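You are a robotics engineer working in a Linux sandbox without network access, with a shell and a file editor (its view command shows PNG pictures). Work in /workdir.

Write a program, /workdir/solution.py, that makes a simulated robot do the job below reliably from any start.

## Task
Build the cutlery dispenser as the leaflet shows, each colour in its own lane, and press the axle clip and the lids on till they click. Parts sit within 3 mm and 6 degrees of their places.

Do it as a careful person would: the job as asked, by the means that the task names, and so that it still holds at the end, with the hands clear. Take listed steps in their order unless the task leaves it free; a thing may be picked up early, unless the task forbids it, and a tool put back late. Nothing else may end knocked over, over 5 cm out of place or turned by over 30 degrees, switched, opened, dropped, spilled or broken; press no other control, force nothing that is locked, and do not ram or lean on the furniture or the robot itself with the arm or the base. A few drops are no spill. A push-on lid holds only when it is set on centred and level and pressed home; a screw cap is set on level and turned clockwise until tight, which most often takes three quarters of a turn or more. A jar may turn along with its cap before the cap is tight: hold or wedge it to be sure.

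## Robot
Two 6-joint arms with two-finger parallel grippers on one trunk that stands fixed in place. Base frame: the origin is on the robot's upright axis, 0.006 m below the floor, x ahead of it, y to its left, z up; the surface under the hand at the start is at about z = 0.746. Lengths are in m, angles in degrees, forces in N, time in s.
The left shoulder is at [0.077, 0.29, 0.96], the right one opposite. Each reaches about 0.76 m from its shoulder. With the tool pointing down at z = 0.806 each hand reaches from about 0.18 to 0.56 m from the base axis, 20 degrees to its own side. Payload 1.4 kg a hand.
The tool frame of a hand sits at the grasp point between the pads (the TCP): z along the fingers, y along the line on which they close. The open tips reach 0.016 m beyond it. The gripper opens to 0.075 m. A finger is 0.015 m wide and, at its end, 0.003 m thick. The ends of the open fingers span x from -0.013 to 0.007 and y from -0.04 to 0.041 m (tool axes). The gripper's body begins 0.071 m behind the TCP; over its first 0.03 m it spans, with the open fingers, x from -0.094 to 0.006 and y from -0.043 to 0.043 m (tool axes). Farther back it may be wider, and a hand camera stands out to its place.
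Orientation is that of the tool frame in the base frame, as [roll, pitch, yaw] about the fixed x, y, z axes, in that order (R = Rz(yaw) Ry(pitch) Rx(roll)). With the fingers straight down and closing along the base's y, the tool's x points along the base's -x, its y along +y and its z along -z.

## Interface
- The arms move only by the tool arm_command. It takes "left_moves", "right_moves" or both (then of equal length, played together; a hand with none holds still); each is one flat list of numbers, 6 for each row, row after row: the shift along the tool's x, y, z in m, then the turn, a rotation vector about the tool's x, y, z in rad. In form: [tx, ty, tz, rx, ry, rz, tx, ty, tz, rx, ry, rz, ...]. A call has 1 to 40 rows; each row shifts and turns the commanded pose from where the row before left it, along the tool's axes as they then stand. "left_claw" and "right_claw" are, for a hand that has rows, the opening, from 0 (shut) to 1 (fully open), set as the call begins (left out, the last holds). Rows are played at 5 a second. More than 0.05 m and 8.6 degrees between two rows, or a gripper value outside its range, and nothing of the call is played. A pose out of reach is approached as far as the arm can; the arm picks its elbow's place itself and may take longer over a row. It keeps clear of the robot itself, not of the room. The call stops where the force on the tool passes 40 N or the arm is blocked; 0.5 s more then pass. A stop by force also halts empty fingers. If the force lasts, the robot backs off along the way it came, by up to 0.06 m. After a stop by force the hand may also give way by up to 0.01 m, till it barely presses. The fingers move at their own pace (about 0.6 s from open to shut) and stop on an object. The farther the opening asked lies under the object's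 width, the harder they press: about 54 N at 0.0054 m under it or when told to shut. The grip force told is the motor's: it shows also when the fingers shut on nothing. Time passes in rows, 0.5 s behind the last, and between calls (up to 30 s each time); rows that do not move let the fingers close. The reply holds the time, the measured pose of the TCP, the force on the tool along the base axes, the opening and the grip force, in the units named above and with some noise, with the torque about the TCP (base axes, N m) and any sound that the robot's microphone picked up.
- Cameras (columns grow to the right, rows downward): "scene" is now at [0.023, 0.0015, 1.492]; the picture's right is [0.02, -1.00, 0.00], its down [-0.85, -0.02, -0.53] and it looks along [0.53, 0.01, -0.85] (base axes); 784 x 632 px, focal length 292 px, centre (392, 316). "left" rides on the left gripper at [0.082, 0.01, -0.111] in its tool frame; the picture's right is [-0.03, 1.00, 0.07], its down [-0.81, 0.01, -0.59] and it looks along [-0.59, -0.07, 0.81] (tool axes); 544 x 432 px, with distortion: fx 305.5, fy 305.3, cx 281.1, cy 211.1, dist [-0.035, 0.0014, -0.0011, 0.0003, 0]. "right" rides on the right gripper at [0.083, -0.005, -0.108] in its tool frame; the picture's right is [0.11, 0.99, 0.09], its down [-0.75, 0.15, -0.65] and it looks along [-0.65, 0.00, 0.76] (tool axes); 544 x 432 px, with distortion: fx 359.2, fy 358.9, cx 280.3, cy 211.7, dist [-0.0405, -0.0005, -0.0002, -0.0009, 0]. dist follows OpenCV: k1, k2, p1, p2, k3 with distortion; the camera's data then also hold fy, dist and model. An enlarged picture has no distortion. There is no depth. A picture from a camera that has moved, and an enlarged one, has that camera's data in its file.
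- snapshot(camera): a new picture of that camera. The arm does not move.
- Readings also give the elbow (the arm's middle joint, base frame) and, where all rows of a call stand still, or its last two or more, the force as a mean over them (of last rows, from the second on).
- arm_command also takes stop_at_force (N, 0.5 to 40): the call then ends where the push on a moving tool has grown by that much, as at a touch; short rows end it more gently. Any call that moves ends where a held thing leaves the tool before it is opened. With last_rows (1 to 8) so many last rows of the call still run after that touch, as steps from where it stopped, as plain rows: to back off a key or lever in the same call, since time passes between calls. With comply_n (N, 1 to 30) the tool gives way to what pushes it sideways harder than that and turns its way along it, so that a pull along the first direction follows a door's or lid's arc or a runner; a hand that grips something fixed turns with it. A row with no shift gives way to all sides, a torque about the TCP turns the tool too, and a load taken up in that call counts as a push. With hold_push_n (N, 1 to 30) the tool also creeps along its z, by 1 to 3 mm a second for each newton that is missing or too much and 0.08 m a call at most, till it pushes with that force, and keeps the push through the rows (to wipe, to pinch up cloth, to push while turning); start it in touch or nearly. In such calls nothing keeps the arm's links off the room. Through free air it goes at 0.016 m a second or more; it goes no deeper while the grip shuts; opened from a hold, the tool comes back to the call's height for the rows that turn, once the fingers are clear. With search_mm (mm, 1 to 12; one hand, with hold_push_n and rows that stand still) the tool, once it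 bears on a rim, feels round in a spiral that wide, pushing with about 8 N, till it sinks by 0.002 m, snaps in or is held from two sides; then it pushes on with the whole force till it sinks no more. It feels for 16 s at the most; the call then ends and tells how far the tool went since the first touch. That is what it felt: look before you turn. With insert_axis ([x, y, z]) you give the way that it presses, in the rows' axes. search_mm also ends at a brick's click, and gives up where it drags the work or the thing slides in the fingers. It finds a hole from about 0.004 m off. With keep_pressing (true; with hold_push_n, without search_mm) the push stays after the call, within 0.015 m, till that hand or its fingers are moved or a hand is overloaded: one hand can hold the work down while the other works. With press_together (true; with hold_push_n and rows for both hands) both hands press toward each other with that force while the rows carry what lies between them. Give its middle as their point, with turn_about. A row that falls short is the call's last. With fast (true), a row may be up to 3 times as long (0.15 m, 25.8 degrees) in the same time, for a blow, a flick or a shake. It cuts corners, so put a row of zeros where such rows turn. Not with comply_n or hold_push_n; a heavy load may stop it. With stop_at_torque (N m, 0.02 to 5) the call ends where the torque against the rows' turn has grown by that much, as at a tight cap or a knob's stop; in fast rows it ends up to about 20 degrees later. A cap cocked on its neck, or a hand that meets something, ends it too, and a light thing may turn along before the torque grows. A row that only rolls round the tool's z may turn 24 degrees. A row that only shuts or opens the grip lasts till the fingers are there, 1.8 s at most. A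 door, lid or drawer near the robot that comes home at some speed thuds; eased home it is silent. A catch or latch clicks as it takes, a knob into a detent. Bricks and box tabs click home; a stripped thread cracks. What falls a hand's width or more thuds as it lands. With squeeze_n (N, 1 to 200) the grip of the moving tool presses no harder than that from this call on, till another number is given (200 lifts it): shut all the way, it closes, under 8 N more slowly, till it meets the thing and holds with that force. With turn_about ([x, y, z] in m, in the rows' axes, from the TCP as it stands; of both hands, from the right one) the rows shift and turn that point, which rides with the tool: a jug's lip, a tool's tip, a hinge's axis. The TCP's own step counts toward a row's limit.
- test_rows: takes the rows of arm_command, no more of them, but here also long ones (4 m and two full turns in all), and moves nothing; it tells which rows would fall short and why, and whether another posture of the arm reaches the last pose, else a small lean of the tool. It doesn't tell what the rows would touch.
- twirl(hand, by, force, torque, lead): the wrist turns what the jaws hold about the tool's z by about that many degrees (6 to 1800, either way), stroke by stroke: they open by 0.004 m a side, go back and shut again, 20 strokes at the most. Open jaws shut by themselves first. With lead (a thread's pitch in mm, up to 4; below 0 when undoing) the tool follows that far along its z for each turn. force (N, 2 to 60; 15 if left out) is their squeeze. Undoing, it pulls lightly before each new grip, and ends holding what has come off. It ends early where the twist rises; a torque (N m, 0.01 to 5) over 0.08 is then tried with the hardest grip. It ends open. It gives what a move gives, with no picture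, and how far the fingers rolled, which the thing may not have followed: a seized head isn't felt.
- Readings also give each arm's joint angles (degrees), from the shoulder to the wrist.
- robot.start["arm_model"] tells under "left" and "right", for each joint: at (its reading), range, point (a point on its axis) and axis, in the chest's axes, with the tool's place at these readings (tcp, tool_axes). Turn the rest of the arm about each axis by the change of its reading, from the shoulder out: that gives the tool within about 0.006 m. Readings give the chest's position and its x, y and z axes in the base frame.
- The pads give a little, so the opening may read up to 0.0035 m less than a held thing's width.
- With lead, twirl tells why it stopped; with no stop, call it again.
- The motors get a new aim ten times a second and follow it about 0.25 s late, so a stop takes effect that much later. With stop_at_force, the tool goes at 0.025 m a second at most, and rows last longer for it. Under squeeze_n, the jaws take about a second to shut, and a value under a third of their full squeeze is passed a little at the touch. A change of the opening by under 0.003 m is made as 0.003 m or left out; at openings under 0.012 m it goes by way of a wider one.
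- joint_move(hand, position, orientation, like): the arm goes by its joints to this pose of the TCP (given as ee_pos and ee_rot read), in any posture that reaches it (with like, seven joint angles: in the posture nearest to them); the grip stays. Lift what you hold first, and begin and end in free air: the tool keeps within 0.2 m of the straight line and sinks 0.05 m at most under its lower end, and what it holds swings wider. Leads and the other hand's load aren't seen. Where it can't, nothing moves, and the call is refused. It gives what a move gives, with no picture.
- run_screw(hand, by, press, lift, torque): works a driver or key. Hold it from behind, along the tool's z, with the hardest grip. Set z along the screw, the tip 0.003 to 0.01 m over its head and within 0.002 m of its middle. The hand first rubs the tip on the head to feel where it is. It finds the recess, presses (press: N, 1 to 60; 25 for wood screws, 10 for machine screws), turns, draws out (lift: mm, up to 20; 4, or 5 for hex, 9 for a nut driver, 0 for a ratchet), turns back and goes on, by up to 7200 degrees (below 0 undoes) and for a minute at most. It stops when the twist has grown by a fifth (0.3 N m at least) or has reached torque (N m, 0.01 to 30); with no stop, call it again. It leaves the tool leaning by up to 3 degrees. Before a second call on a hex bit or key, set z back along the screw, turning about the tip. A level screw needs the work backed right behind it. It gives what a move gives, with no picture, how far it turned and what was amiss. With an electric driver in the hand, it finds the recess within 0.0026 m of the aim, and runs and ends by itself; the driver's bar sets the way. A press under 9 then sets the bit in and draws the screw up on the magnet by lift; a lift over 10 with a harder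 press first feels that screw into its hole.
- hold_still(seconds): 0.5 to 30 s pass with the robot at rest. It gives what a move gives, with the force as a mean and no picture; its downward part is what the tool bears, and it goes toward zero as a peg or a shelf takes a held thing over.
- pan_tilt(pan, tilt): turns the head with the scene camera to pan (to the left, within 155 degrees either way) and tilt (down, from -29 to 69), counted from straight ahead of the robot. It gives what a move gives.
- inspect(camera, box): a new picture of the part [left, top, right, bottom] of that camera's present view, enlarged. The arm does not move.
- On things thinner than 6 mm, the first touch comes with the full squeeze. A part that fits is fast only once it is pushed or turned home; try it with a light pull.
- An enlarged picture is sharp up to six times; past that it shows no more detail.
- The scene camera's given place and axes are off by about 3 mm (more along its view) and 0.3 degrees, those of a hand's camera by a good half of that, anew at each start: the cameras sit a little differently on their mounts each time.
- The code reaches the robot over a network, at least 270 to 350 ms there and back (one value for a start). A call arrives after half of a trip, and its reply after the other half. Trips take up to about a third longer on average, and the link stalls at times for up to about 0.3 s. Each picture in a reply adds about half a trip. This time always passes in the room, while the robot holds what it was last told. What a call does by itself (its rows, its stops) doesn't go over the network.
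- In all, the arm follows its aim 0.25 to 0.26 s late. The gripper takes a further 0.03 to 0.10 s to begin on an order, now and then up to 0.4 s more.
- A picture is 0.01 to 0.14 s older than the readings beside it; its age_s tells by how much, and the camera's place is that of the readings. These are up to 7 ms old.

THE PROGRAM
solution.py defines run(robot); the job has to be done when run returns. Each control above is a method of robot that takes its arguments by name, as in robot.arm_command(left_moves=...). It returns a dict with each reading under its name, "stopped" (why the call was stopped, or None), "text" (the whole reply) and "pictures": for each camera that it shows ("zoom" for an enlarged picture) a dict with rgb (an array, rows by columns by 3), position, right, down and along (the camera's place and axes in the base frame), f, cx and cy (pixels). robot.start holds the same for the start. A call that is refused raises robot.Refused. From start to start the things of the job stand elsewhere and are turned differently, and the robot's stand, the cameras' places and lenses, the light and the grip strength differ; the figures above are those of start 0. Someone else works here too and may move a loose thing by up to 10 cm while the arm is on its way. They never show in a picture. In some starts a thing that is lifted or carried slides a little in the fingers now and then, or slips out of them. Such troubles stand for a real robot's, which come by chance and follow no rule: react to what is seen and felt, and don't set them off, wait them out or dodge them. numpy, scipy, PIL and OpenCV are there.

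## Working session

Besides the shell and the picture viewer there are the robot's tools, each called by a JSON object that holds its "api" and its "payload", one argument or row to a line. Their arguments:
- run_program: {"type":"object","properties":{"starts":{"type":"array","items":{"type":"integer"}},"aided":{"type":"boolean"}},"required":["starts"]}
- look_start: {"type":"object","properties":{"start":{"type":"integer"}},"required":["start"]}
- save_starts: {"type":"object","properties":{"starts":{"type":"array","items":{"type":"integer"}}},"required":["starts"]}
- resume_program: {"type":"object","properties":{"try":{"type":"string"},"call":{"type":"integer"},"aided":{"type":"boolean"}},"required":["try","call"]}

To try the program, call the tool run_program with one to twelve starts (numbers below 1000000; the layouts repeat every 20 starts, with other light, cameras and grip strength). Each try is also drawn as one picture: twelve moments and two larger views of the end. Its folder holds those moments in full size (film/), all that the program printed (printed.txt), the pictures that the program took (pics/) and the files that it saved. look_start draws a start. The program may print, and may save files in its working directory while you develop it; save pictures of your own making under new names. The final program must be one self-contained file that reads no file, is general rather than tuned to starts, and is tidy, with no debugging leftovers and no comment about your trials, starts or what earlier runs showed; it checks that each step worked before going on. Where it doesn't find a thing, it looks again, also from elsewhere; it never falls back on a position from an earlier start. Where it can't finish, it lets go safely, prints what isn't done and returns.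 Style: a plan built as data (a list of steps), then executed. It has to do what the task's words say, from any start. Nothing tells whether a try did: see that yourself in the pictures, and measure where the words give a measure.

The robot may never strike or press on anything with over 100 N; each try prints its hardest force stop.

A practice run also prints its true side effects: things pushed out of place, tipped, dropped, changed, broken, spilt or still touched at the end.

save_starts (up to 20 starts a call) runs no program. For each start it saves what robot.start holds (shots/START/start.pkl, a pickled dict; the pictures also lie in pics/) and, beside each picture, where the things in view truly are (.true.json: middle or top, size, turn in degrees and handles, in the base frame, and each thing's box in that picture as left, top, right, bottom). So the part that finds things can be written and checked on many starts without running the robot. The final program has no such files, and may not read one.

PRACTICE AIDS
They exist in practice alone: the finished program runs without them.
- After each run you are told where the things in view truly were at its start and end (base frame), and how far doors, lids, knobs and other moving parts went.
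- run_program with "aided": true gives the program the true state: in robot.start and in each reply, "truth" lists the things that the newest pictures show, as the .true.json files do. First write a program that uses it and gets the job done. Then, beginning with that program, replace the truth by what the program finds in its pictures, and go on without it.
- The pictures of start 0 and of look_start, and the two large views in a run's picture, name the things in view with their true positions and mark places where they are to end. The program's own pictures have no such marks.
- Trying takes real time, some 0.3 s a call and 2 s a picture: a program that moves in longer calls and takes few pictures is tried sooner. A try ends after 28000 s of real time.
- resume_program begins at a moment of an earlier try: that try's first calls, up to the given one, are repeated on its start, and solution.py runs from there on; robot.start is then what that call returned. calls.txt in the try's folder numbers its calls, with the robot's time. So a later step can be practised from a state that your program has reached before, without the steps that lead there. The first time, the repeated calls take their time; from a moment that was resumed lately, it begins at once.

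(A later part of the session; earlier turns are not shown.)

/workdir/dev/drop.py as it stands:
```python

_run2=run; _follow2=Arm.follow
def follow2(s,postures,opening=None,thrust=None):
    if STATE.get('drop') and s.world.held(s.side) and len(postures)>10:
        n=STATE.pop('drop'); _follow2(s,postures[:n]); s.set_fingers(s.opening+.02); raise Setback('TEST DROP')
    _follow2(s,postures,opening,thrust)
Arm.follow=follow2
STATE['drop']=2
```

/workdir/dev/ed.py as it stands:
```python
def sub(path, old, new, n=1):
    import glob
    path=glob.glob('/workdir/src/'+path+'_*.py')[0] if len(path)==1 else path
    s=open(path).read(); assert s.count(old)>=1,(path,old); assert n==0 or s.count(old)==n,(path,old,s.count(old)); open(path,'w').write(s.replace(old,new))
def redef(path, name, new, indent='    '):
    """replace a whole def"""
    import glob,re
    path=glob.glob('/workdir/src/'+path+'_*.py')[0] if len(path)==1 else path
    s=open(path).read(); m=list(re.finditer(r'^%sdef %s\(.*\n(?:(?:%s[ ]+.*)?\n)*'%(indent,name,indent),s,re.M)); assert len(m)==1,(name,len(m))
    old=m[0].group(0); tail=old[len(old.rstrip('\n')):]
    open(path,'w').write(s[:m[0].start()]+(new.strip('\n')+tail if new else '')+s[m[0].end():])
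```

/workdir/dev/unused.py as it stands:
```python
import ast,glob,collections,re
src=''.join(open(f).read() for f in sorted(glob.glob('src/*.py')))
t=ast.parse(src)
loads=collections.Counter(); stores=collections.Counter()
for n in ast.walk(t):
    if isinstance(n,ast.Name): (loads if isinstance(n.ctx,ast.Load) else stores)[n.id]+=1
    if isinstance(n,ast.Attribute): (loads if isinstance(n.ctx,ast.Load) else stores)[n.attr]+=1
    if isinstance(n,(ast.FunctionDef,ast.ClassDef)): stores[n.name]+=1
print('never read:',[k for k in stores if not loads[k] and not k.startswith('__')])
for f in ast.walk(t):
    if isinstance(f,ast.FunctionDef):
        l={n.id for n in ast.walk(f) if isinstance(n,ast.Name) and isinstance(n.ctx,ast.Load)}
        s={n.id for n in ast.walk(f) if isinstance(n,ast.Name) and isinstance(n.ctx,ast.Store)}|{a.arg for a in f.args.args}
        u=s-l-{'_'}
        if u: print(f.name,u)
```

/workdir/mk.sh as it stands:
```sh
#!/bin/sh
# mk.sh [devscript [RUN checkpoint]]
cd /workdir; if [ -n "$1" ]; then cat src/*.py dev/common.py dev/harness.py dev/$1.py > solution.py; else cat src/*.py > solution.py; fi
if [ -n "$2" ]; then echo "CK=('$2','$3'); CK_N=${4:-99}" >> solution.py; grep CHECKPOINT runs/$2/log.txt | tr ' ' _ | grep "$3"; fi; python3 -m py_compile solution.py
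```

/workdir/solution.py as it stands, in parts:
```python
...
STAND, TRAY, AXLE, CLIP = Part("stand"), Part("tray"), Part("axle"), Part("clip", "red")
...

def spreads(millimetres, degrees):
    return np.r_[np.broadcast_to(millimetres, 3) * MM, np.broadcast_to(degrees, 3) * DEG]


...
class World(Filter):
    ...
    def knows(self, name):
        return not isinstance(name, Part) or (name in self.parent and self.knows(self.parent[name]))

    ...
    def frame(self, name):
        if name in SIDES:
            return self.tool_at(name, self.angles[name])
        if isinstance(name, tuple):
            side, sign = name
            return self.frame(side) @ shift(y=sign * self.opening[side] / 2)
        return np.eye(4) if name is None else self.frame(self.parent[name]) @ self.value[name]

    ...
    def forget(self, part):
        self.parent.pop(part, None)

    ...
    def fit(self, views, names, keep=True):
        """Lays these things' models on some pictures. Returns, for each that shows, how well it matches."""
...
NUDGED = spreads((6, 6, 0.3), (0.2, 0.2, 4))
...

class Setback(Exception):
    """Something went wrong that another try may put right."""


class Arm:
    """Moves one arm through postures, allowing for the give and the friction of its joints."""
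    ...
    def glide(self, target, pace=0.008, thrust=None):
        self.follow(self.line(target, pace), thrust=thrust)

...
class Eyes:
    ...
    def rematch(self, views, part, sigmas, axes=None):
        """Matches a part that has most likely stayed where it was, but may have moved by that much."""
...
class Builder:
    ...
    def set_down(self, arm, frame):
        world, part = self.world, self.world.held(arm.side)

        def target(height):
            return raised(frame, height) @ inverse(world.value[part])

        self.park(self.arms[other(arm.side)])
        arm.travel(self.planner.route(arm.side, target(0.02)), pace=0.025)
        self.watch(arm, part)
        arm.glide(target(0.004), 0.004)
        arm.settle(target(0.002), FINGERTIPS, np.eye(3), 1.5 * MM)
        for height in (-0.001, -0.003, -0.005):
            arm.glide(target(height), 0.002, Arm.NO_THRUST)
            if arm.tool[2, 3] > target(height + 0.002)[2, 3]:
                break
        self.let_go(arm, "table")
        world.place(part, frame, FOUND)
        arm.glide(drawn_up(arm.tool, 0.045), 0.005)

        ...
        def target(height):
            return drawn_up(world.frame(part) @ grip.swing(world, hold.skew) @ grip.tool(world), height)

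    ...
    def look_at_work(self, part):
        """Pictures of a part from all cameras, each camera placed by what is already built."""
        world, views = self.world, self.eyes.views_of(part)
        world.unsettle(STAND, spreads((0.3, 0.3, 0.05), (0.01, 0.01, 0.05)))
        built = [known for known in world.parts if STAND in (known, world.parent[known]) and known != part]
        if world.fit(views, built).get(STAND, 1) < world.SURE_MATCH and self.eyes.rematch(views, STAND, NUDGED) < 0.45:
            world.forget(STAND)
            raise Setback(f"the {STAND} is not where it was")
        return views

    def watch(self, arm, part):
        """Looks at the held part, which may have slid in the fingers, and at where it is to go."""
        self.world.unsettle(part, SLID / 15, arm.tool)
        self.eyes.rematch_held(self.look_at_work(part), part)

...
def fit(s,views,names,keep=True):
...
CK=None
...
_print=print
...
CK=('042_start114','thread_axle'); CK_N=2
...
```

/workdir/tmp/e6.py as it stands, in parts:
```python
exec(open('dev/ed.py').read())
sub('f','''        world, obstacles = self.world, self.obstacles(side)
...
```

{"api": "resume_program", "payload": {
  "try": "042_start114",
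  "call": 206
}}

```text
start 114: the program ran to its end; ended at 685 s after 160 calls; force stops 0; side effects: the hand isn't clear of dispenser clip; picture: runs/046_start114/film.png
truly, at the start (base frame, m): dispenser stand middle [0.528, -0.128, 0.788], turned -99.0 degrees; catch tray middle [0.375, -0.356, 0.767], turned 78.0 degrees; green lever middle [0.391, 0.256, 0.772], turned -112.0 degrees; green magazine middle [0.541, 0.177, 0.814], turned 82.0 degrees; orange lever middle [0.393, 0.184, 0.772], turned -107.0 degrees; orange magazine middle [0.55, 0.087, 0.814], turned -91.0 degrees; blue lever middle [0.387, 0.098, 0.772], turned -89.0 degrees; blue magazine middle [0.538, 0.253, 0.814], turned 73.0 degrees; lever axle middle [0.426, -0.392, 0.774], turned 171.0 degrees; green magazine lid middle [0.549, -0.42, 0.764], turned -101.0 degrees; orange magazine lid middle [0.587, -0.312, 0.764], turned 82.0 degrees; blue magazine lid middle [0.54, -0.512, 0.764], turned 80.0 degrees; axle clip middle [0.356, -0.474, 0.778], turned 71.0 degrees; axle board middle [0.494, -0.402, 0.761], turned -99.0 degrees; magazine board middle [0.493, 0.192, 0.754], turned -92.0 degrees
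truly, at the end (base frame, m): dispenser stand middle [0.528, -0.128, 0.788], turned -100.0 degrees; catch tray middle [0.405, -0.118, 0.766], turned 80.0 degrees; green lever middle [0.458, -0.054, 0.825], turned -100.0 degrees; green magazine middle [0.54, 0.176, 0.814], turned 83.0 degrees; orange lever middle [0.447, -0.124, 0.825], turned -99.0 degrees; orange magazine middle [0.55, 0.087, 0.814], turned -90.0 degrees; blue lever middle [0.435, -0.194, 0.825], turned -100.0 degrees; blue magazine middle [0.537, 0.253, 0.814], turned 74.0 degrees; lever axle middle [0.465, -0.127, 0.816], turned -10.0 degrees; green magazine lid middle [0.549, -0.42, 0.764], turned -101.0 degrees; orange magazine lid middle [0.587, -0.312, 0.764], turned 82.0 degrees; blue magazine lid middle [0.54, -0.512, 0.764], turned 80.0 degrees; axle clip middle [0.485, -0.011, 0.83], turned 80.0 degrees; magazine board middle [0.492, 0.191, 0.754], turned -92.0 degrees; cutlery dispenser leaflet middle [0.87, -0.025, 0.878], turned -83.0 degrees; axle board middle [0.494, -0.402, 0.761], turned -99.0 degrees
thread the axle: TEST DROP
```

```bash
cd /workdir && cat >> dev/drop.py <<'E'
DROPS={('042_start117','snap_on_clip',336):2,('042_start115','snap_on_clip',320):3,('042_start121','put_in_blue_magazine',375):4,('042_start136','put_in_orange_magazine',399):3,('042_start128','press_on_green_lid',525):4,('042_start113','put_in_tray',34):2}
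def run(robot):
    global CK,CK_N
    def off(k): return abs(robot.start['clock']-float(open('/workdir/runs/%s/calls.txt'%k[0]).read().split('\n')[k[2]-1].split()[1]))
    k=min(DROPS,key=off); CK=k[:2]; CK_N=1; STATE['drop']=DROPS[k]; _print(k,off(k)); _run2(robot)
E
./mk.sh try1; cat dev/drop.py >> solution.py
```

```text
(no output)
```

{"api": "resume_program", "payload": {
  "try": "042_start117",
  "call": 336
}}

```text
start 117: the program ran to its end; ended at 726 s after 82 calls; force stops 0; side effects: the hand isn't clear of dispenser clip; picture: runs/047_start117/film.png
truly, at the start (base frame, m): dispenser stand middle [0.588, 0.025, 0.786], turned -85.0 degrees; catch tray middle [0.385, -0.231, 0.765], turned 78.0 degrees; green lever middle [0.374, 0.234, 0.77], turned -126.0 degrees; green magazine middle [0.541, 0.214, 0.811], turned -96.0 degrees; orange lever middle [0.396, 0.389, 0.77], turned -67.0 degrees; orange magazine middle [0.547, 0.302, 0.811], turned -95.0 degrees; blue lever middle [0.385, 0.314, 0.77], turned -101.0 degrees; blue magazine middle [0.554, 0.384, 0.811], turned -85.0 degrees; lever axle middle [0.441, -0.27, 0.771], turned 174.0 degrees; green magazine lid middle [0.592, -0.206, 0.761], turned 79.0 degrees; orange magazine lid middle [0.579, -0.293, 0.761], turned 85.0 degrees; blue magazine lid middle [0.556, -0.374, 0.761], turned -95.0 degrees; axle clip middle [0.383, -0.362, 0.775], turned 75.0 degrees; magazine board middle [0.495, 0.312, 0.752], turned -96.0 degrees; axle board middle [0.508, -0.277, 0.758], turned -96.0 degrees
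truly, at the end (base frame, m): dispenser stand middle [0.588, 0.025, 0.786], turned -85.0 degrees; catch tray middle [0.467, 0.005, 0.764], turned 95.0 degrees; green lever middle [0.503, 0.078, 0.822], turned -85.0 degrees; green magazine middle [0.544, 0.213, 0.811], turned -96.0 degrees; orange lever middle [0.509, 0.008, 0.822], turned -85.0 degrees; orange magazine middle [0.55, 0.3, 0.811], turned -95.0 degrees; blue lever middle [0.514, -0.062, 0.822], turned -85.0 degrees; blue magazine middle [0.557, 0.382, 0.811], turned -86.0 degrees; lever axle middle [0.526, 0.01, 0.813], turned 5.0 degrees; green magazine lid middle [0.593, -0.206, 0.761], turned 79.0 degrees; orange magazine lid middle [0.579, -0.293, 0.761], turned 85.0 degrees; blue magazine lid middle [0.557, -0.374, 0.761], turned -96.0 degrees; axle clip middle [0.517, 0.127, 0.827], turned -84.0 degrees; magazine board middle [0.498, 0.31, 0.752], turned -96.0 degrees; axle board middle [0.509, -0.276, 0.758], turned -96.0 degrees; cutlery dispenser leaflet middle [0.904, -0.046, 0.876], turned -82.0 degrees
('042_start117', 'snap_on_clip', 336) 0.0
snap on the clip: TEST DROP
```

{"api": "resume_program", "payload": {
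  "try": "042_start115",
  "call": 320
}}

```text
start 115: the program ran to its end; ended at 759 s after 83 calls; force stops 0; side effects: none; picture: runs/048_start115/film.png
truly, at the start (base frame, m): dispenser stand middle [0.608, -0.041, 0.789], turned -86.0 degrees; catch tray middle [0.402, -0.328, 0.769], turned 92.0 degrees; green lever middle [0.461, 0.439, 0.774], turned -102.0 degrees; green magazine middle [0.57, 0.293, 0.812], turned 73.0 degrees; orange lever middle [0.426, 0.355, 0.774], turned -98.0 degrees; orange magazine middle [0.598, 0.36, 0.812], turned 82.0 degrees; blue lever middle [0.403, 0.269, 0.774], turned -95.0 degrees; blue magazine middle [0.554, 0.196, 0.812], turned 68.0 degrees; lever axle middle [0.468, -0.354, 0.775], turned -178.0 degrees; green magazine lid middle [0.581, -0.276, 0.766], turned 93.0 degrees; orange magazine lid middle [0.589, -0.43, 0.766], turned 81.0 degrees; blue magazine lid middle [0.58, -0.353, 0.766], turned 90.0 degrees; axle clip middle [0.399, -0.461, 0.779], turned 95.0 degrees; magazine board middle [0.531, 0.303, 0.758], turned -109.0 degrees; axle board middle [0.531, -0.35, 0.763], turned -88.0 degrees
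truly, at the end (base frame, m): dispenser stand middle [0.608, -0.034, 0.789], turned -87.0 degrees; catch tray middle [0.496, -0.048, 0.768], turned -87.0 degrees; green lever middle [0.53, 0.019, 0.823], turned -87.0 degrees; green magazine middle [0.573, 0.295, 0.812], turned 72.0 degrees; orange lever middle [0.533, -0.047, 0.823], turned -87.0 degrees; orange magazine middle [0.602, 0.362, 0.812], turned 81.0 degrees; blue lever middle [0.536, -0.112, 0.823], turned -87.0 degrees; blue magazine middle [0.555, 0.198, 0.812], turned 67.0 degrees; lever axle middle [0.55, -0.046, 0.814], turned 3.0 degrees; green magazine lid middle [0.581, -0.276, 0.766], turned 93.0 degrees; orange magazine lid middle [0.589, -0.43, 0.766], turned 81.0 degrees; blue magazine lid middle [0.581, -0.353, 0.766], turned 90.0 degrees; axle clip middle [0.545, 0.063, 0.827], turned 93.0 degrees; magazine board middle [0.534, 0.306, 0.758], turned -110.0 degrees; axle board middle [0.532, -0.35, 0.763], turned -88.0 degrees; cutlery dispenser leaflet middle [0.922, -0.13, 0.882], turned -79.0 degrees
('042_start115', 'snap_on_clip', 320) 0.0
snap on the clip: TEST DROP
```

{"api": "resume_program", "payload": {
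  "try": "042_start121",
  "call": 375
}}

```text
start 121: the program ran to its end; ended at 785 s after 62 calls; force stops 0; side effects: the hand isn't clear of dispenser blue; picture: runs/049_start121/film.png
truly, at the start (base frame, m): dispenser stand middle [0.599, 0.009, 0.788], turned -88.0 degrees; catch tray middle [0.344, -0.311, 0.768], turned 96.0 degrees; green lever middle [0.375, 0.253, 0.773], turned -80.0 degrees; green magazine middle [0.569, 0.266, 0.812], turned -87.0 degrees; orange lever middle [0.394, 0.179, 0.773], turned -74.0 degrees; orange magazine middle [0.554, 0.365, 0.812], turned -82.0 degrees; blue lever middle [0.367, 0.366, 0.773], turned -78.0 degrees; blue magazine middle [0.561, 0.193, 0.812], turned 93.0 degrees; lever axle middle [0.405, -0.327, 0.774], turned -177.0 degrees; green magazine lid middle [0.526, -0.422, 0.765], turned 93.0 degrees; orange magazine lid middle [0.538, -0.344, 0.765], turned 101.0 degrees; blue magazine lid middle [0.527, -0.227, 0.765], turned 88.0 degrees; axle clip middle [0.345, -0.438, 0.778], turned 93.0 degrees; magazine board middle [0.491, 0.273, 0.756], turned -87.0 degrees; axle board middle [0.47, -0.323, 0.762], turned -87.0 degrees
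truly, at the end (base frame, m): dispenser stand middle [0.599, 0.011, 0.788], turned -88.0 degrees; catch tray middle [0.484, -0.002, 0.767], turned 92.0 degrees; green lever middle [0.52, 0.066, 0.823], turned -88.0 degrees; green magazine middle [0.579, 0.264, 0.812], turned -86.0 degrees; orange lever middle [0.523, 0.0, 0.823], turned -88.0 degrees; orange magazine middle [0.563, 0.362, 0.812], turned -81.0 degrees; blue lever middle [0.525, -0.069, 0.823], turned -88.0 degrees; blue magazine middle [0.659, -0.064, 0.862], turned 92.0 degrees; lever axle middle [0.54, 0.0, 0.814], turned -178.0 degrees; green magazine lid middle [0.526, -0.422, 0.765], turned 93.0 degrees; orange magazine lid middle [0.538, -0.344, 0.765], turned 101.0 degrees; blue magazine lid middle [0.508, -0.251, 0.765], turned 87.0 degrees; axle clip middle [0.536, 0.112, 0.827], turned 94.0 degrees; axle board middle [0.47, -0.323, 0.762], turned -87.0 degrees; cutlery dispenser leaflet middle [0.901, -0.112, 0.88], turned -88.0 degrees; magazine board middle [0.501, 0.27, 0.756], turned -87.0 degrees
('042_start121', 'put_in_blue_magazine', 375) 0.0
put in the blue magazine: TEST DROP
```

{"api": "resume_program", "payload": {
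  "try": "042_start128",
  "call": 525
}}

```text
start 128: the program ran to its end; ended at 1152 s after 90 calls; force stops 0; side effects: none; picture: runs/050_start128/film.png
truly, at the start (base frame, m): dispenser stand middle [0.56, -0.012, 0.783], turned -96.0 degrees; catch tray middle [0.37, -0.242, 0.764], turned 87.0 degrees; green lever middle [0.41, 0.348, 0.771], turned -90.0 degrees; green magazine middle [0.591, 0.219, 0.807], turned 94.0 degrees; orange lever middle [0.432, 0.271, 0.771], turned -69.0 degrees; orange magazine middle [0.602, 0.388, 0.807], turned -69.0 degrees; blue lever middle [0.429, 0.184, 0.771], turned -79.0 degrees; blue magazine middle [0.605, 0.308, 0.807], turned -83.0 degrees; lever axle middle [0.43, -0.273, 0.77], turned 177.0 degrees; green magazine lid middle [0.564, -0.21, 0.761], turned 82.0 degrees; orange magazine lid middle [0.556, -0.362, 0.761], turned 86.0 degrees; blue magazine lid middle [0.542, -0.29, 0.761], turned -92.0 degrees; axle clip middle [0.358, -0.349, 0.773], turned 91.0 degrees; axle board middle [0.491, -0.276, 0.758], turned -93.0 degrees; magazine board middle [0.534, 0.297, 0.754], turned -84.0 degrees
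truly, at the end (base frame, m): dispenser stand middle [0.56, -0.012, 0.783], turned -96.0 degrees; catch tray middle [0.451, -0.01, 0.763], turned -96.0 degrees; green lever middle [0.495, 0.049, 0.816], turned -96.0 degrees; green magazine middle [0.617, 0.037, 0.852], turned 84.0 degrees; orange lever middle [0.488, -0.013, 0.816], turned -96.0 degrees; orange magazine middle [0.611, -0.026, 0.852], turned -96.0 degrees; blue lever middle [0.482, -0.076, 0.816], turned -97.0 degrees; blue magazine middle [0.605, -0.089, 0.852], turned -96.0 degrees; lever axle middle [0.504, -0.015, 0.807], turned 174.0 degrees; green magazine lid middle [0.617, 0.037, 0.905], turned -96.0 degrees; orange magazine lid middle [0.557, -0.362, 0.761], turned 86.0 degrees; blue magazine lid middle [0.543, -0.29, 0.761], turned -92.0 degrees; axle clip middle [0.515, 0.089, 0.819], turned 84.0 degrees; cutlery dispenser leaflet middle [0.892, 0.032, 0.877], turned -88.0 degrees; magazine board middle [0.538, 0.296, 0.754], turned -83.0 degrees; axle board middle [0.492, -0.276, 0.758], turned -93.0 degrees
('042_start128', 'press_on_green_lid', 525) 0.0
press on the green lid: TEST DROP
```

{"api": "resume_program", "payload": {
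  "try": "042_start113",
  "call": 34
}}

```text
start 113: the program ran to its end; ended at 179 s after 59 calls; force stops 0; side effects: none; picture: runs/051_start113/film.png
truly, at the start (base frame, m): dispenser stand middle [0.606, 0.053, 0.78], turned -92.0 degrees; catch tray middle [0.344, -0.208, 0.76], turned 91.0 degrees; green lever middle [0.389, 0.321, 0.765], turned -111.0 degrees; green magazine middle [0.541, 0.229, 0.804], turned -100.0 degrees; orange lever middle [0.377, 0.246, 0.765], turned -111.0 degrees; orange magazine middle [0.562, 0.295, 0.804], turned -108.0 degrees; blue lever middle [0.43, 0.4, 0.765], turned -89.0 degrees; blue magazine middle [0.571, 0.394, 0.804], turned -98.0 degrees; lever axle middle [0.41, -0.236, 0.766], turned -179.0 degrees; green magazine lid middle [0.549, -0.151, 0.757], turned 89.0 degrees; orange magazine lid middle [0.547, -0.327, 0.757], turned 84.0 degrees; blue magazine lid middle [0.545, -0.225, 0.757], turned 89.0 degrees; axle clip middle [0.33, -0.344, 0.77], turned 93.0 degrees; magazine board middle [0.506, 0.319, 0.748], turned -99.0 degrees; axle board middle [0.475, -0.235, 0.754], turned -89.0 degrees
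truly, at the end (base frame, m): dispenser stand middle [0.606, 0.053, 0.78], turned -92.0 degrees; catch tray middle [0.489, 0.048, 0.759], turned 88.0 degrees; green lever middle [0.389, 0.321, 0.765], turned -111.0 degrees; green magazine middle [0.541, 0.229, 0.804], turned -100.0 degrees; orange lever middle [0.377, 0.246, 0.765], turned -111.0 degrees; orange magazine middle [0.562, 0.295, 0.804], turned -108.0 degrees; blue lever middle [0.43, 0.4, 0.765], turned -89.0 degrees; blue magazine middle [0.571, 0.394, 0.804], turned -98.0 degrees; lever axle middle [0.41, -0.236, 0.766], turned -179.0 degrees; green magazine lid middle [0.549, -0.151, 0.757], turned 89.0 degrees; orange magazine lid middle [0.547, -0.327, 0.757], turned 84.0 degrees; blue magazine lid middle [0.545, -0.225, 0.757], turned 89.0 degrees; magazine board middle [0.506, 0.319, 0.748], turned -99.0 degrees; axle board middle [0.475, -0.235, 0.754], turned -89.0 degrees; cutlery dispenser leaflet middle [0.906, -0.005, 0.872], turned -94.0 degrees
('042_start113', 'put_in_tray', 34) 0.0
put in the tray: TEST DROP
```

```bash
cd /workdir && sed -n 175,400p src/d_world.py; sed -n 1,60p src/a_geometry.py
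```

```text
            return self.jacobian(name[0])
        if name not in SIDES:
            return self.jacobian(self.parent[name]) + twists(self.frame(name)) @ self.picker(name)
        angles = self.angles[name]
        by_joint = twists(self.footing(name)) @ self.chain[name].screws(angles + self.joint_errors(name, angles))
        joints = (self.picker((name, "offsets")) + self.picker((name, "drift"))
                  + self.levers(name, angles)[:, None] * self.picker((name, "sag")))
        return by_joint @ joints + twists(self.value[name, "base"]) @ self.picker((name, "base"))

    def place(self, part, frame, sigmas, carrier="table"):
        self.parent[part] = carrier
        self.reset(part, inverse(self.frame(carrier)) @ frame, np.zeros(6))
        self.unsettle(part, sigmas)

    def unsettle(self, part, sigmas, axes=None):
        """Adds doubt along and about some axes; if none are given, upright ones through the part's middle."""
        frame = self.frame(part)
        axes = shift(*carry(frame, part.shape.middle * self.scale)) if axes is None else axes
        self.loosen(part, np.linalg.solve(twists(frame), twists(axes)) * sigmas)

    def attach(self, part, carrier):
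        frame = self.frame(part)
        self.redefine(part, inverse(self.frame(carrier)) @ frame,
                      np.linalg.solve(twists(frame), self.jacobian(part) - self.jacobian(carrier)))
        self.parent[part] = carrier

    def reframe(self, part, change):
        """Moves a part's frame, as to another one in which it looks the same."""
        self.redefine(part, self.value[part] @ change, twists(inverse(change)) @ self.picker(part))

    def forget(self, part):
        self.parent.pop(part, None)

    def held(self, side):
        return next((part for part in self.parts if self.parent[part] == side), None)

    # ---- solids

    def enlarged(self, frames):
        return frames * [self.scale, self.scale, self.scale, 1]

    def hand_solids(self, side, tool, opening):
        solids = {(side, sign): (shape, tool @ shift(y=sign * opening / 2)) for sign, shape in FINGERS.items()}
        return {**solids, (side, "palm"): (PALM, tool), f"{side} camera": (CAMERA_CASE, tool @ self.mount[side])}

    def arm_solids(self, side, angles=None, opening=None):
        """The arm's shapes by name, each with its frame in one posture or its frames in many."""
        chain = self.chain[side]
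        links = self.links(side, self.angles[side] if angles is None else angles)
        solids = self.hand_solids(side, links[..., -1, :, :] @ chain.home_tool,
                                  self.opening[side] if opening is None else opening)
        for joint, shape in LIMBS.items():
            solids[side, "limb", joint] = shape, links[..., joint, :, :] @ shift(*chain.points[joint])
        return solids

    def solids(self):
        parts = {part: (part.shape, self.enlarged(self.frame(part))) for part in self.parts}
        return {**parts, **self.arm_solids("left"), **self.arm_solids("right")}

    def is_borne(self, part):
        """Whether the part lies on the table, or else over the stand."""
        corners = carry(self.frame(part), part.shape.corners * self.scale)
        if corners[:, 2].min() < self.frame("table")[2, 3] + 0.03:
            return corners[:, 0].mean() < WORK_AREA[:, 0].max() - 0.07
        if not self.knows(STAND):
            return False
        x, y, _ = carry(inverse(self.frame(STAND)), corners.mean(0)) / self.scale / MM
        return FRONT - 15 < x < POCKET_BACK and abs(y) < SIDE

    def overlaps(self, part):
        inside = carry(self.frame(part), (part.shape.probes + part.shape.middle) / 2 * self.scale)
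        others = [known for known in self.parts
                  if known not in (part, TRAY) and (part != STAND or self.parent[known] == "table")]
        return any(known.shape.distance(carry(inverse(self.frame(known)), inside) / self.scale).min() < -4 * MM
                   for known in others)

    # ---- pictures

    @staticmethod
    def hidden(camera, eye, points, solids):
        """For each point, whether one of the solids lies between it and a camera at that place."""
        covered = np.zeros(len(points), bool)
        for name, (shape, frame) in solids.items():
            if name != f"{camera} camera" and len(points):
                margin = -0.4 if isinstance(name, Part) else 1.0 if shape in FINGERS.values() else 4.0
                shape, margin = (RAIL, 0) if name == (camera, "palm") else (shape, margin)
                back = np.linalg.inv(frame)
                covered |= shape.hides(carry(back, eye[:3, 3]), carry(back, points), margin * MM)
        return covered

    def outline(self, view, name, solids):
        eye = self.frame(f"{view.camera} camera")
        others = {key: solid for key, solid in solids.items() if key != name}
        hidden = functools.partial(self.hidden, view.camera, eye, solids=others)
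        if isinstance(name, Part):
            return Outline(view, eye, name.shape, self.frame(name), self.scale, name.colour, hidden)
        return Outline(view, eye, FINGERS[name[1]], self.frame(name), 1.0, "plain", hidden)

    def _sightings(self, views, names):
        solids, sightings = self.solids(), []
        for view, name in itertools.product(views, names):
            outline = self.outline(view, name, solids)
            if len(outline) >= 12:
                moves = self.jacobian(name) - self.jacobian(f"{view.camera} camera")
                growth = self.picker("scale") * isinstance(name, Part)
                sightings.append(Sighting(name, outline, np.vstack([moves, growth])))
        return sightings

    def fit(self, views, names, keep=True):
        """Lays these things' models on some pictures. Returns, for each that shows, how well it matches."""
        before, size = self.value, len(self.covariance)
        sightings = self._sightings(views, names)
        if not sightings:
            return {}
        variances, axes = np.linalg.eigh(self.covariance)
        step = search(sightings, axes * np.sqrt(np.abs(variances)), self.rng)
        for widths in ((4, 3), (2.5, 1.5), (1, 0.5)):
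            self.value, centre = self.stepped(before, step), step
            sightings = self._sightings(views, names)
            for seen in sightings:
                seen.outline.find_edges(int(4 + 2 * widths[0]))
            for width in widths:
                information, pull, votes = np.zeros((size, size)), np.zeros(size), {}
                for seen in sightings:
                    weight, drag, score = seen.outline.evidence(seen.rates @ (step - centre), width)
                    votes[seen.name] = votes.get(seen.name, 0) + math.sqrt(len(seen.outline)) * np.array([score, 1])
                    if score > 0.35:
                        information += seen.rates.T @ weight @ seen.rates
                        pull += seen.rates.T @ drag
                narrowed = np.linalg.solve(np.eye(size) + self.covariance @ information, self.covariance)
                step = narrowed @ (pull + information @ centre)
        scores = {name: total / count for name, (total, count) in votes.items()}
        self.value = before
        if keep and scores and max(scores.values()) > self.GOOD_MATCH:
            self.value, self.covariance = self.stepped(before, step), (narrowed + narrowed.T) / 2
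        return scores

    def credit(self, view, part):
        """How well a part that has been placed on trial matches a picture, and how much of it shows."""
        to_camera = inverse(self.frame(f"{view.camera} camera")) @ self.frame(part)
        share = view.shows(view.project(carry(to_camera, part.shape.probes * self.scale))).mean()
        if part == AXLE:
            head = carry(to_camera, AXLE_HEAD * self.scale)
            share *= 0.5 + 0.5 * read_at(dark_spots(view, head[2]), view.project(head[None])).item()
        return share * self.fit([view], [part], keep=False).get(part, 0)

    def unclaimed_tint(self, view, part):
        """The part's colour in the picture, less what other known parts account for."""
        tint = view.tint(part.colour).copy()
        if part == TRAY:
            tint *= view.hsv[2] > 0.6 * np.percentile(view.hsv[2], 90)
        to_camera = inverse(self.frame(f"{view.camera} camera"))
        for known in self.parts:
            if known != part and known.colour == part.colour and known != STAND:
                corners = view.project(carry(to_camera @ self.frame(known), known.shape.corners * self.scale))
                hull = cv2.convexHull(np.rint(corners).astype(np.int32))
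                cv2.polylines(cv2.fillConvexPoly(tint, hull, 0), [hull], True, 0, 3)
        return tint

    def spot(self, view, part, lying, sigmas):
        """Seeks a part all over the table. Returns the likely frames, each with how well it matches."""
        finds, eye = [], self.frame(f"{view.camera} camera")
        for frame in scan(view, eye, part, lying, self.scale, self.unclaimed_tint(view, part), self.rng):
            self.place(part, frame, sigmas)
            if self.is_borne(part) and not self.overlaps(part):
                finds.append((self.credit(view, part), frame))
        self.forget(part)
        return finds


FOUND = spreads((3, 3, 0.8), (0.4, 0.4, 3))
FALLEN = spreads(5, 4)
NUDGED = spreads((6, 6, 0.3), (0.2, 0.2, 4))
IN_SEAT = spreads((0.5, 1.5, 0.3), 0.2)
ENDWISE = spreads((0, 6, 0), 0)
SLID = spreads((5, 0.4, 5), (0.5, 8, 0.5))
"""Builds the cutlery dispenser: tray, levers, axle, clip, magazines, lids.

The arms' readings are off by degrees, so every move is steered by sight: the edges of solid
models of the parts are matched with the pictures, and one Kalman filter turns the matches into
the parts' poses, the kit's size and the errors of the arms and cameras.
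"""
import contextlib
import functools
import itertools
import math
import re
from dataclasses import dataclass

import cv2
import numpy as np
from scipy.spatial import ConvexHull
from scipy.spatial.transform import Rotation

cv2.setNumThreads(1)

MM = 0.001
DEG = math.pi / 180
UP = np.array([0.0, 0.0, 1.0])


# ---------------------------------------------------------------- poses

def unit(v):
    v = np.asarray(v, float)
    return v / np.maximum(np.linalg.norm(v, axis=-1, keepdims=True), 1e-12)


def turn(vector):
    return cv2.Rodrigues(np.asarray(vector, float))[0]


def turn_vector(matrix):
    return Rotation.from_matrix(matrix[:3, :3]).as_rotvec()


def pose(rotation=None, position=(0, 0, 0)):
    frame = np.eye(4)
    frame[:3, 3] = position
    if rotation is not None:
        frame[:3, :3] = rotation
    return frame


def shift(x=0.0, y=0.0, z=0.0):
    return pose(None, (x, y, z))


def spin(x=0.0, y=0.0, z=0.0):
    """A turn by a rotation vector that is given in degrees."""
    return pose(turn(np.array([x, y, z]) * DEG))


def inverse(frame):
    return pose(frame[:3, :3].T, -frame[:3, :3].T @ frame[:3, 3])
```

```bash
cd /workdir && python3 - <<'E'
exec(open('dev/ed.py').read())
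S='''class Setback(Exception):
    """Something went wrong that another try may put right."""


'''
sub('e',S,'')
sub('d','def spreads(',S+'def spreads(')
sub('d','''        return np.eye(4) if name is None else''','''        if not self.knows(name):
            raise Setback(f"the place of the {name} is not known")
        return np.eye(4) if name is None else''')
sub('h','''        self.watch(arm, part)
        arm.glide(target(0.004), 0.004)''','''        if world.knows(STAND):
            self.watch(arm, part)
        arm.glide(target(0.004), 0.004)''')
sub('h','''        if world.fit(views, built).get(STAND, 1) < world.SURE_MATCH and self.eyes.rematch(views, STAND, NUDGED) < 0.45:
            world.forget(STAND)
            raise Setback(f"the {STAND} is not where it was")
''','''        if world.fit(views, built).get(STAND, 1) < world.SURE_MATCH:
            score = self.eyes.rematch(views, STAND, NUDGED)
            if score is not None and score < 0.45:
                world.forget(STAND)
                raise Setback(f"the {STAND} is not where it was")
''')
E
./mk.sh; python3 dev/unused.py; awk 'length>120' src/*.py; wc solution.py; grep -n "open(\|pickle\|truth\|print(" solution.py; md5sum solution.py; df -h . | tail -1; cat st
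```

```text
never read: ['survey', 'calibrate', 'confirm', 'snap_on', 'press_on', '_']
  2497  13997 125087 solution.py
2480:            print(f"{step}: {trouble}")
2497:    print("Not done: " + "; ".join(map(str, undone)) if undone else "The dispenser is built.")
7803688e195eb0c91b4b586c539b72e7  solution.py
/dev/vda        252G   26G   56G  33% /
#!/bin/bash
# st RUNPREFIX : one line per start with step times and setbacks
for d in /workdir/runs/$1*; do echo "== $(basename $d)"; grep -E 'CHECKP|SAY|hand_over|TEXT' $d/log.txt | grep -v 'heard: snap' | sed -E 's/ +/ /g; s/CHECKPOINT (put_in_|press_on_|snap_on_|thread_)?//; s/ call [0-9]+//; s/(green|orange|blue) (lev|mag|lid)[a-z]*$/\2/; s/hand_over.*/HO/; s/SAY [^:]*:/!/' | cut -c1-110 | tr '\n' ';'; echo; done
```

{"api": "run_program", "payload": {
  "starts": [150,141,147,152,163,174,185,196]
}}

```text
start 150: the program ran to its end; ended at 1330 s after 696 calls; force stops 0; side effects: none; picture: runs/052_start150/film.png
truly, at the start (base frame, m): dispenser stand middle [0.601, 0.034, 0.785], turned -96.0 degrees; catch tray middle [0.341, -0.248, 0.766], turned 86.0 degrees; green lever middle [0.406, 0.406, 0.773], turned -89.0 degrees; green magazine middle [0.602, 0.337, 0.81], turned 83.0 degrees; orange lever middle [0.414, 0.303, 0.773], turned -94.0 degrees; orange magazine middle [0.6, 0.243, 0.81], turned -86.0 degrees; blue lever middle [0.416, 0.247, 0.773], turned -94.0 degrees; blue magazine middle [0.598, 0.395, 0.81], turned 83.0 degrees; lever axle middle [0.404, -0.278, 0.772], turned 178.0 degrees; green magazine lid middle [0.517, -0.286, 0.763], turned -103.0 degrees; orange magazine lid middle [0.528, -0.215, 0.763], turned -104.0 degrees; blue magazine lid middle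 [0.516, -0.369, 0.763], turned 90.0 degrees; axle clip middle [0.331, -0.361, 0.776], turned 91.0 degrees; axle board middle [0.467, -0.28, 0.76], turned -92.0 degrees; magazine board middle [0.53, 0.321, 0.756], turned -86.0 degrees
truly, at the end (base frame, m): dispenser stand middle [0.601, 0.034, 0.785], turned -96.0 degrees; catch tray middle [0.487, 0.036, 0.765], turned 84.0 degrees; green lever middle [0.533, 0.098, 0.82], turned -96.0 degrees; green magazine middle [0.661, 0.084, 0.857], turned 84.0 degrees; orange lever middle [0.526, 0.033, 0.82], turned -96.0 degrees; orange magazine middle [0.654, 0.019, 0.857], turned -96.0 degrees; blue lever middle [0.519, -0.033, 0.82], turned -96.0 degrees; blue magazine middle [0.648, -0.046, 0.857], turned 84.0 degrees; lever axle middle [0.543, 0.032, 0.811], turned -6.0 degrees; green magazine lid middle [0.661, 0.084, 0.912], turned 84.0 degrees; orange magazine lid middle [0.654, 0.019, 0.912], turned -96.0 degrees; blue magazine lid middle [0.648, -0.046, 0.912], turned 84.0 degrees; axle clip middle [0.554, 0.139, 0.824], turned 84.0 degrees; axle board middle [0.467, -0.28, 0.76], turned -92.0 degrees; magazine board middle [0.529, 0.319, 0.756], turned -85.0 degrees
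put in the green lever: the green lever is not where it was
The dispenser is built.

start 141: the program ran to its end; ended at 1400 s after 809 calls; force stops 0; side effects: none; picture: runs/052_start141/film.png
truly, at the start (base frame, m): dispenser stand middle [0.599, 0.009, 0.788], turned -88.0 degrees; catch tray middle [0.343, -0.311, 0.768], turned 96.0 degrees; green lever middle [0.375, 0.253, 0.773], turned -80.0 degrees; green magazine middle [0.569, 0.266, 0.812], turned -87.0 degrees; orange lever middle [0.394, 0.178, 0.773], turned -74.0 degrees; orange magazine middle [0.554, 0.365, 0.812], turned -82.0 degrees; blue lever middle [0.367, 0.366, 0.773], turned -78.0 degrees; blue magazine middle [0.561, 0.193, 0.812], turned 93.0 degrees; lever axle middle [0.405, -0.327, 0.774], turned -177.0 degrees; green magazine lid middle [0.525, -0.422, 0.765], turned 93.0 degrees; orange magazine lid middle [0.538, -0.345, 0.765], turned 101.0 degrees; blue magazine lid middle [0.527, -0.228, 0.765], turned 88.0 degrees; axle clip middle [0.345, -0.439, 0.778], turned 93.0 degrees; axle board middle [0.47, -0.323, 0.762], turned -87.0 degrees; magazine board middle [0.491, 0.273, 0.756], turned -87.0 degrees
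truly, at the end (base frame, m): dispenser stand middle [0.599, 0.01, 0.788], turned -88.0 degrees; catch tray middle [0.483, -0.005, 0.767], turned 92.0 degrees; green lever middle [0.52, 0.065, 0.823], turned -88.0 degrees; green magazine middle [0.654, 0.069, 0.862], turned -88.0 degrees; orange lever middle [0.522, -0.003, 0.823], turned -88.0 degrees; orange magazine middle [0.656, 0.002, 0.862], turned -88.0 degrees; blue lever middle [0.525, -0.071, 0.823], turned -88.0 degrees; blue magazine middle [0.659, -0.066, 0.862], turned 92.0 degrees; lever axle middle [0.54, -0.002, 0.814], turned -178.0 degrees; green magazine lid middle [0.654, 0.069, 0.919], turned -88.0 degrees; orange magazine lid middle [0.656, 0.002, 0.919], turned 92.0 degrees; blue magazine lid middle [0.659, -0.066, 0.919], turned 92.0 degrees; axle clip middle [0.535, 0.11, 0.827], turned 92.0 degrees; axle board middle [0.47, -0.323, 0.762], turned -86.0 degrees; magazine board middle [0.493, 0.268, 0.756], turned -86.0 degrees
put in the tray: the tray is not in its place
The dispenser is built.

start 147: the program ran to its end; ended at 1160 s after 630 calls; force stops 0; side effects: none; picture: runs/052_start147/film.png
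truly, at the start (base frame, m): dispenser stand middle [0.55, -0.039, 0.787], turned -103.0 degrees; catch tray middle [0.419, -0.266, 0.769], turned 78.0 degrees; green lever middle [0.393, 0.201, 0.774], turned -66.0 degrees; green magazine middle [0.561, 0.381, 0.81], turned 105.0 degrees; orange lever middle [0.379, 0.279, 0.774], turned -69.0 degrees; orange magazine middle [0.563, 0.225, 0.81], turned 115.0 degrees; blue lever middle [0.375, 0.342, 0.774], turned -72.0 degrees; blue magazine middle [0.556, 0.311, 0.81], turned 99.0 degrees; lever axle middle [0.473, -0.305, 0.774], turned 168.0 degrees; green magazine lid middle [0.581, -0.39, 0.766], turned 78.0 degrees; orange magazine lid middle [0.591, -0.318, 0.766], turned 73.0 degrees; blue magazine lid middle [0.608, -0.253, 0.766], turned 78.0 degrees; axle clip middle [0.393, -0.388, 0.778], turned 78.0 degrees; magazine board middle [0.498, 0.288, 0.758], turned -79.0 degrees; axle board middle [0.531, -0.318, 0.763], turned -102.0 degrees
truly, at the end (base frame, m): dispenser stand middle [0.56, -0.002, 0.787], turned -111.0 degrees; catch tray middle [0.458, 0.028, 0.768], turned -111.0 degrees; green lever middle [0.514, 0.072, 0.819], turned -111.0 degrees; green magazine middle [0.628, 0.028, 0.855], turned 69.0 degrees; orange lever middle [0.492, 0.015, 0.819], turned -111.0 degrees; orange magazine middle [0.605, -0.029, 0.855], turned 69.0 degrees; blue lever middle [0.469, -0.043, 0.819], turned -111.0 degrees; blue magazine middle [0.583, -0.087, 0.855], turned 69.0 degrees; lever axle middle [0.506, 0.01, 0.811], turned 159.0 degrees; green magazine lid middle [0.628, 0.028, 0.907], turned -111.0 degrees; orange magazine lid middle [0.606, -0.312, 0.766], turned 71.0 degrees; blue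 magazine lid middle [0.608, -0.253, 0.766], turned 78.0 degrees; axle clip middle [0.544, 0.105, 0.823], turned 70.0 degrees; magazine board middle [0.497, 0.292, 0.758], turned -81.0 degrees
press on the green lid: the right arm is not where it was sent
press on the orange lid: the right arm is not where it was sent
press on the orange lid: no grip serves for the orange lid
press on the orange lid: no grip serves for the orange lid
press on the orange lid: no grip serves for the orange lid
press on the orange lid: no grip serves for the orange lid
press on the orange lid: no grip serves for the orange lid
Not done: press on the orange lid; press on the blue lid; confirm the tray

start 152: the program ran to its end; ended at 1209 s after 631 calls; force stops 0; side effects: none; picture: runs/052_start152/film.png
truly, at the start (base frame, m): dispenser stand middle [0.54, 0.071, 0.781], turned -77.0 degrees; catch tray middle [0.376, -0.207, 0.761], turned 88.0 degrees; green lever middle [0.363, 0.379, 0.767], turned -96.0 degrees; green magazine middle [0.545, 0.349, 0.806], turned 95.0 degrees; orange lever middle [0.375, 0.275, 0.767], turned -76.0 degrees; orange magazine middle [0.536, 0.436, 0.806], turned 97.0 degrees; blue lever middle [0.378, 0.448, 0.767], turned -102.0 degrees; blue magazine middle [0.538, 0.283, 0.806], turned -84.0 degrees; lever axle middle [0.441, -0.238, 0.767], turned 178.0 degrees; green magazine lid middle [0.574, -0.337, 0.758], turned -91.0 degrees; orange magazine lid middle [0.56, -0.156, 0.758], turned -101.0 degrees; blue magazine lid middle [0.556, -0.235, 0.758], turned 78.0 degrees; axle clip middle [0.371, -0.343, 0.772], turned 88.0 degrees; magazine board middle [0.486, 0.362, 0.75], turned -93.0 degrees; axle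 board middle [0.505, -0.24, 0.755], turned -92.0 degrees
truly, at the end (base frame, m): dispenser stand middle [0.54, 0.076, 0.781], turned -77.0 degrees; catch tray middle [0.428, 0.04, 0.76], turned -77.0 degrees; green lever middle [0.453, 0.116, 0.817], turned -77.0 degrees; green magazine middle [0.583, 0.144, 0.855], turned 103.0 degrees; orange lever middle [0.467, 0.05, 0.817], turned -77.0 degrees; orange magazine middle [0.597, 0.079, 0.855], turned 103.0 degrees; blue lever middle [0.482, -0.015, 0.817], turned -78.0 degrees; blue magazine middle [0.612, 0.013, 0.855], turned -77.0 degrees; lever axle middle [0.484, 0.054, 0.808], turned -168.0 degrees; green magazine lid middle [0.583, 0.144, 0.912], turned 102.0 degrees; orange magazine lid middle [0.597, 0.079, 0.912], turned -77.0 degrees; blue magazine lid middle [0.612, 0.013, 0.912], turned 103.0 degrees; axle clip middle [0.46, 0.163, 0.821], turned 102.0 degrees; magazine board middle [0.487, 0.362, 0.75], turned -93.0 degrees
The dispenser is built.

start 163: the program ran to its end; ended at 1553 s after 850 calls; force stops 0; side effects: none; picture: runs/052_start163/film.png
truly, at the start (base frame, m): dispenser stand middle [0.54, -0.014, 0.788], turned -93.0 degrees; catch tray middle [0.371, -0.287, 0.767], turned 92.0 degrees; green lever middle [0.383, 0.203, 0.772], turned -115.0 degrees; green magazine middle [0.573, 0.356, 0.813], turned 78.0 degrees; orange lever middle [0.372, 0.271, 0.772], turned -106.0 degrees; orange magazine middle [0.57, 0.266, 0.813], turned 81.0 degrees; blue lever middle [0.382, 0.369, 0.772], turned -97.0 degrees; blue magazine middle [0.547, 0.184, 0.813], turned -86.0 degrees; lever axle middle [0.442, -0.315, 0.773], turned -178.0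 degrees; green magazine lid middle [0.569, -0.401, 0.764], turned 83.0 degrees; orange magazine lid middle [0.575, -0.225, 0.764], turned 99.0 degrees; blue magazine lid middle [0.587, -0.313, 0.764], turned 94.0 degrees; axle clip middle [0.376, -0.43, 0.778], turned 92.0 degrees; magazine board middle [0.498, 0.268, 0.754], turned -95.0 degrees; axle board middle [0.51, -0.312, 0.761], turned -88.0 degrees
truly, at the end (base frame, m): dispenser stand middle [0.54, -0.014, 0.788], turned -93.0 degrees; catch tray middle [0.416, -0.019, 0.766], turned -93.0 degrees; green lever middle [0.463, 0.052, 0.825], turned -93.0 degrees; green magazine middle [0.603, 0.043, 0.867], turned 86.0 degrees; orange lever middle [0.458, -0.019, 0.825], turned -93.0 degrees; orange magazine middle [0.599, -0.028, 0.867], turned 86.0 degrees; blue lever middle [0.454, -0.091, 0.825], turned -93.0 degrees; blue magazine middle [0.594, -0.099, 0.867], turned -93.0 degrees; lever axle middle [0.476, -0.021, 0.816], turned 177.0 degrees; green magazine lid middle [0.603, 0.043, 0.926], turned 87.0 degrees; orange magazine lid middle [0.599, -0.028, 0.926], turned 86.0 degrees; blue magazine lid middle [0.594, -0.099, 0.926], turned 87.0 degrees; axle clip middle [0.484, 0.098, 0.83], turned 86.0 degrees; axle board middle [0.51, -0.312, 0.761], turned -88.0 degrees; magazine board middle [0.498, 0.268, 0.754], turned -95.0 degrees
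put in the tray: the tray is not in its place
put in the green lever: the left arm was stopped: stopped in row 5 (left hand): the held thing left the tool; the commanded pose is now the measured one
snap on the clip: the clip has not clicked
press on the green lid: the right arm was stopped: stopped in row 5 (right hand): the held thing left the tool; the commanded pose is now the measured one
The dispenser is built.

start 174: the program ran to its end; ended at 1259 s after 654 calls; force stops 0; side effects: none; picture: runs/052_start174/film.png
truly, at the start (base frame, m): dispenser stand middle [0.528, -0.128, 0.788], turned -99.0 degrees; catch tray middle [0.375, -0.356, 0.767], turned 78.0 degrees; green lever middle [0.391, 0.256, 0.772], turned -112.0 degrees; green magazine middle [0.541, 0.177, 0.814], turned 82.0 degrees; orange lever middle [0.393, 0.184, 0.772], turned -107.0 degrees; orange magazine middle [0.55, 0.087, 0.814], turned -91.0 degrees; blue lever middle [0.387, 0.098, 0.772], turned -89.0 degrees; blue magazine middle [0.538, 0.253, 0.814], turned 73.0 degrees; lever axle middle [0.426, -0.392, 0.774], turned 171.0 degrees; green magazine lid middle [0.549, -0.42, 0.764], turned -101.0 degrees; orange magazine lid middle [0.587, -0.312, 0.764], turned 82.0 degrees; blue magazine lid middle [0.54, -0.512, 0.764], turned 80.0 degrees; axle clip middle [0.356, -0.474, 0.778], turned 71.0 degrees; axle board middle [0.494, -0.402, 0.761], turned -99.0 degrees; magazine board middle [0.493, 0.192, 0.754], turned -92.0 degrees
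truly, at the end (base frame, m): dispenser stand middle [0.528, -0.127, 0.788], turned -100.0 degrees; catch tray middle [0.407, -0.116, 0.766], turned -100.0 degrees; green lever middle [0.459, -0.053, 0.825], turned -100.0 degrees; green magazine middle [0.598, -0.077, 0.866], turned 80.0 degrees; orange lever middle [0.447, -0.123, 0.825], turned -100.0 degrees; orange magazine middle [0.586, -0.147, 0.866], turned -100.0 degrees; blue lever middle [0.435, -0.193, 0.825], turned -100.0 degrees; blue magazine middle [0.574, -0.218, 0.866], turned -100.0 degrees; lever axle middle [0.465, -0.126, 0.816], turned 170.0 degrees; green magazine lid middle [0.598, -0.077, 0.926], turned -100.0 degrees; orange magazine lid middle [0.586, -0.147, 0.926], turned 80.0 degrees; blue magazine lid middle [0.574, -0.218, 0.926], turned 80.0 degrees; axle clip middle [0.485, -0.01, 0.83], turned 80.0 degrees; axle board middle [0.494, -0.402, 0.761], turned -99.0 degrees
The dispenser is built.

start 185: the program ran to its end; ended at 1331 s after 717 calls; force stops 0; side effects: none; picture: runs/052_start185/film.png
truly, at the start (base frame, m): dispenser stand middle [0.577, 0.01, 0.78], turned -91.0 degrees; catch tray middle [0.362, -0.246, 0.759], turned 92.0 degrees; green lever middle [0.372, 0.39, 0.766], turned -89.0 degrees; green magazine middle [0.568, 0.321, 0.807], turned 99.0 degrees; orange lever middle [0.38, 0.205, 0.766], turned -88.0 degrees; orange magazine middle [0.556, 0.404, 0.807], turned -93.0 degrees; blue lever middle [0.366, 0.319, 0.765], turned -75.0 degrees; blue magazine middle [0.573, 0.236, 0.807], turned -85.0 degrees; lever axle middle [0.423, -0.271, 0.766], turned 180.0 degrees; green magazine lid middle [0.543, -0.284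, 0.756], turned 84.0 degrees; orange magazine lid middle [0.561, -0.361, 0.756], turned -98.0 degrees; blue magazine lid middle [0.539, -0.18, 0.756], turned -85.0 degrees; axle clip middle [0.335, -0.398, 0.77], turned 79.0 degrees; magazine board middle [0.496, 0.306, 0.747], turned -89.0 degrees; axle board middle [0.491, -0.271, 0.753], turned -90.0 degrees
truly, at the end (base frame, m): dispenser stand middle [0.577, 0.011, 0.78], turned -91.0 degrees; catch tray middle [0.454, 0.003, 0.758], turned 89.0 degrees; green lever middle [0.497, 0.072, 0.818], turned -90.0 degrees; green magazine middle [0.637, 0.071, 0.859], turned 89.0 degrees; orange lever middle [0.496, 0.002, 0.818], turned -90.0 degrees; orange magazine middle [0.637, 0.0, 0.859], turned -91.0 degrees; blue lever middle [0.495, -0.07, 0.818], turned -90.0 degrees; blue magazine middle [0.634, -0.072, 0.859], turned -90.0 degrees; lever axle middle [0.514, 0.001, 0.808], turned 179.0 degrees; green magazine lid middle [0.637, 0.071, 0.918], turned -91.0 degrees; orange magazine lid middle [0.637, 0.0, 0.918], turned -91.0 degrees; blue magazine lid middle [0.634, -0.072, 0.918], turned -90.0 degrees; axle clip middle [0.515, 0.119, 0.822], turned 90.0 degrees; magazine board middle [0.497, 0.305, 0.747], turned -89.0 degrees; axle board middle [0.491, -0.271, 0.753], turned -90.0 degrees
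The dispenser is built.

start 196: the program ran to its end; ended at 1731 s after 929 calls; force stops 0; side effects: none; picture: runs/052_start196/film.png
truly, at the start (base frame, m): dispenser stand middle [0.584, -0.013, 0.785], turned -96.0 degrees; catch tray middle [0.358, -0.262, 0.766], turned 87.0 degrees; green lever middle [0.402, 0.209, 0.772], turned -92.0 degrees; green magazine middle [0.559, 0.183, 0.808], turned -91.0 degrees; orange lever middle [0.413, 0.281, 0.772], turned -114.0 degrees; orange magazine middle [0.572, 0.333, 0.808], turned 81.0 degrees; blue lever middle [0.409, 0.347, 0.772], turned -108.0 degrees; blue magazine middle [0.56, 0.245, 0.808], turned 85.0 degrees; lever axle middle [0.418, -0.292, 0.772], turned 177.0 degrees; green magazine lid middle [0.528, -0.292, 0.763], turned 82.0 degrees; orange magazine lid middle [0.544, -0.218, 0.763], turned -93.0 degrees; blue magazine lid middle [0.527, -0.368, 0.763], turned 78.0 degrees; axle clip middle [0.374, -0.382, 0.776], turned 93.0 degrees; magazine board middle [0.514, 0.27, 0.756], turned -96.0 degrees; axle board middle [0.478, -0.295, 0.76], turned -93.0 degrees
truly, at the end (base frame, m): dispenser stand middle [0.585, -0.006, 0.785], turned -97.0 degrees; catch tray middle [0.476, 0.0, 0.765], turned -97.0 degrees; green lever middle [0.521, 0.056, 0.818], turned -97.0 degrees; green magazine middle [0.645, 0.04, 0.854], turned -97.0 degrees; orange lever middle [0.513, -0.006, 0.818], turned -97.0 degrees; orange magazine middle [0.636, -0.022, 0.854], turned 82.0 degrees; blue lever middle [0.505, -0.068, 0.818], turned -98.0 degrees; blue magazine middle [0.628, -0.085, 0.854], turned 83.0 degrees; lever axle middle [0.529, -0.008, 0.81], turned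 -7.0 degrees; green magazine lid middle [0.645, 0.04, 0.907], turned -97.0 degrees; orange magazine lid middle [0.636, -0.022, 0.907], turned -97.0 degrees; blue magazine lid middle [0.628, -0.085, 0.907], turned 83.0 degrees; axle clip middle [0.543, 0.096, 0.822], turned -98.0 degrees; axle board middle [0.478, -0.295, 0.76], turned -93.0 degrees
put in the green lever: the green lever is not where it was let go
The dispenser is built.
```

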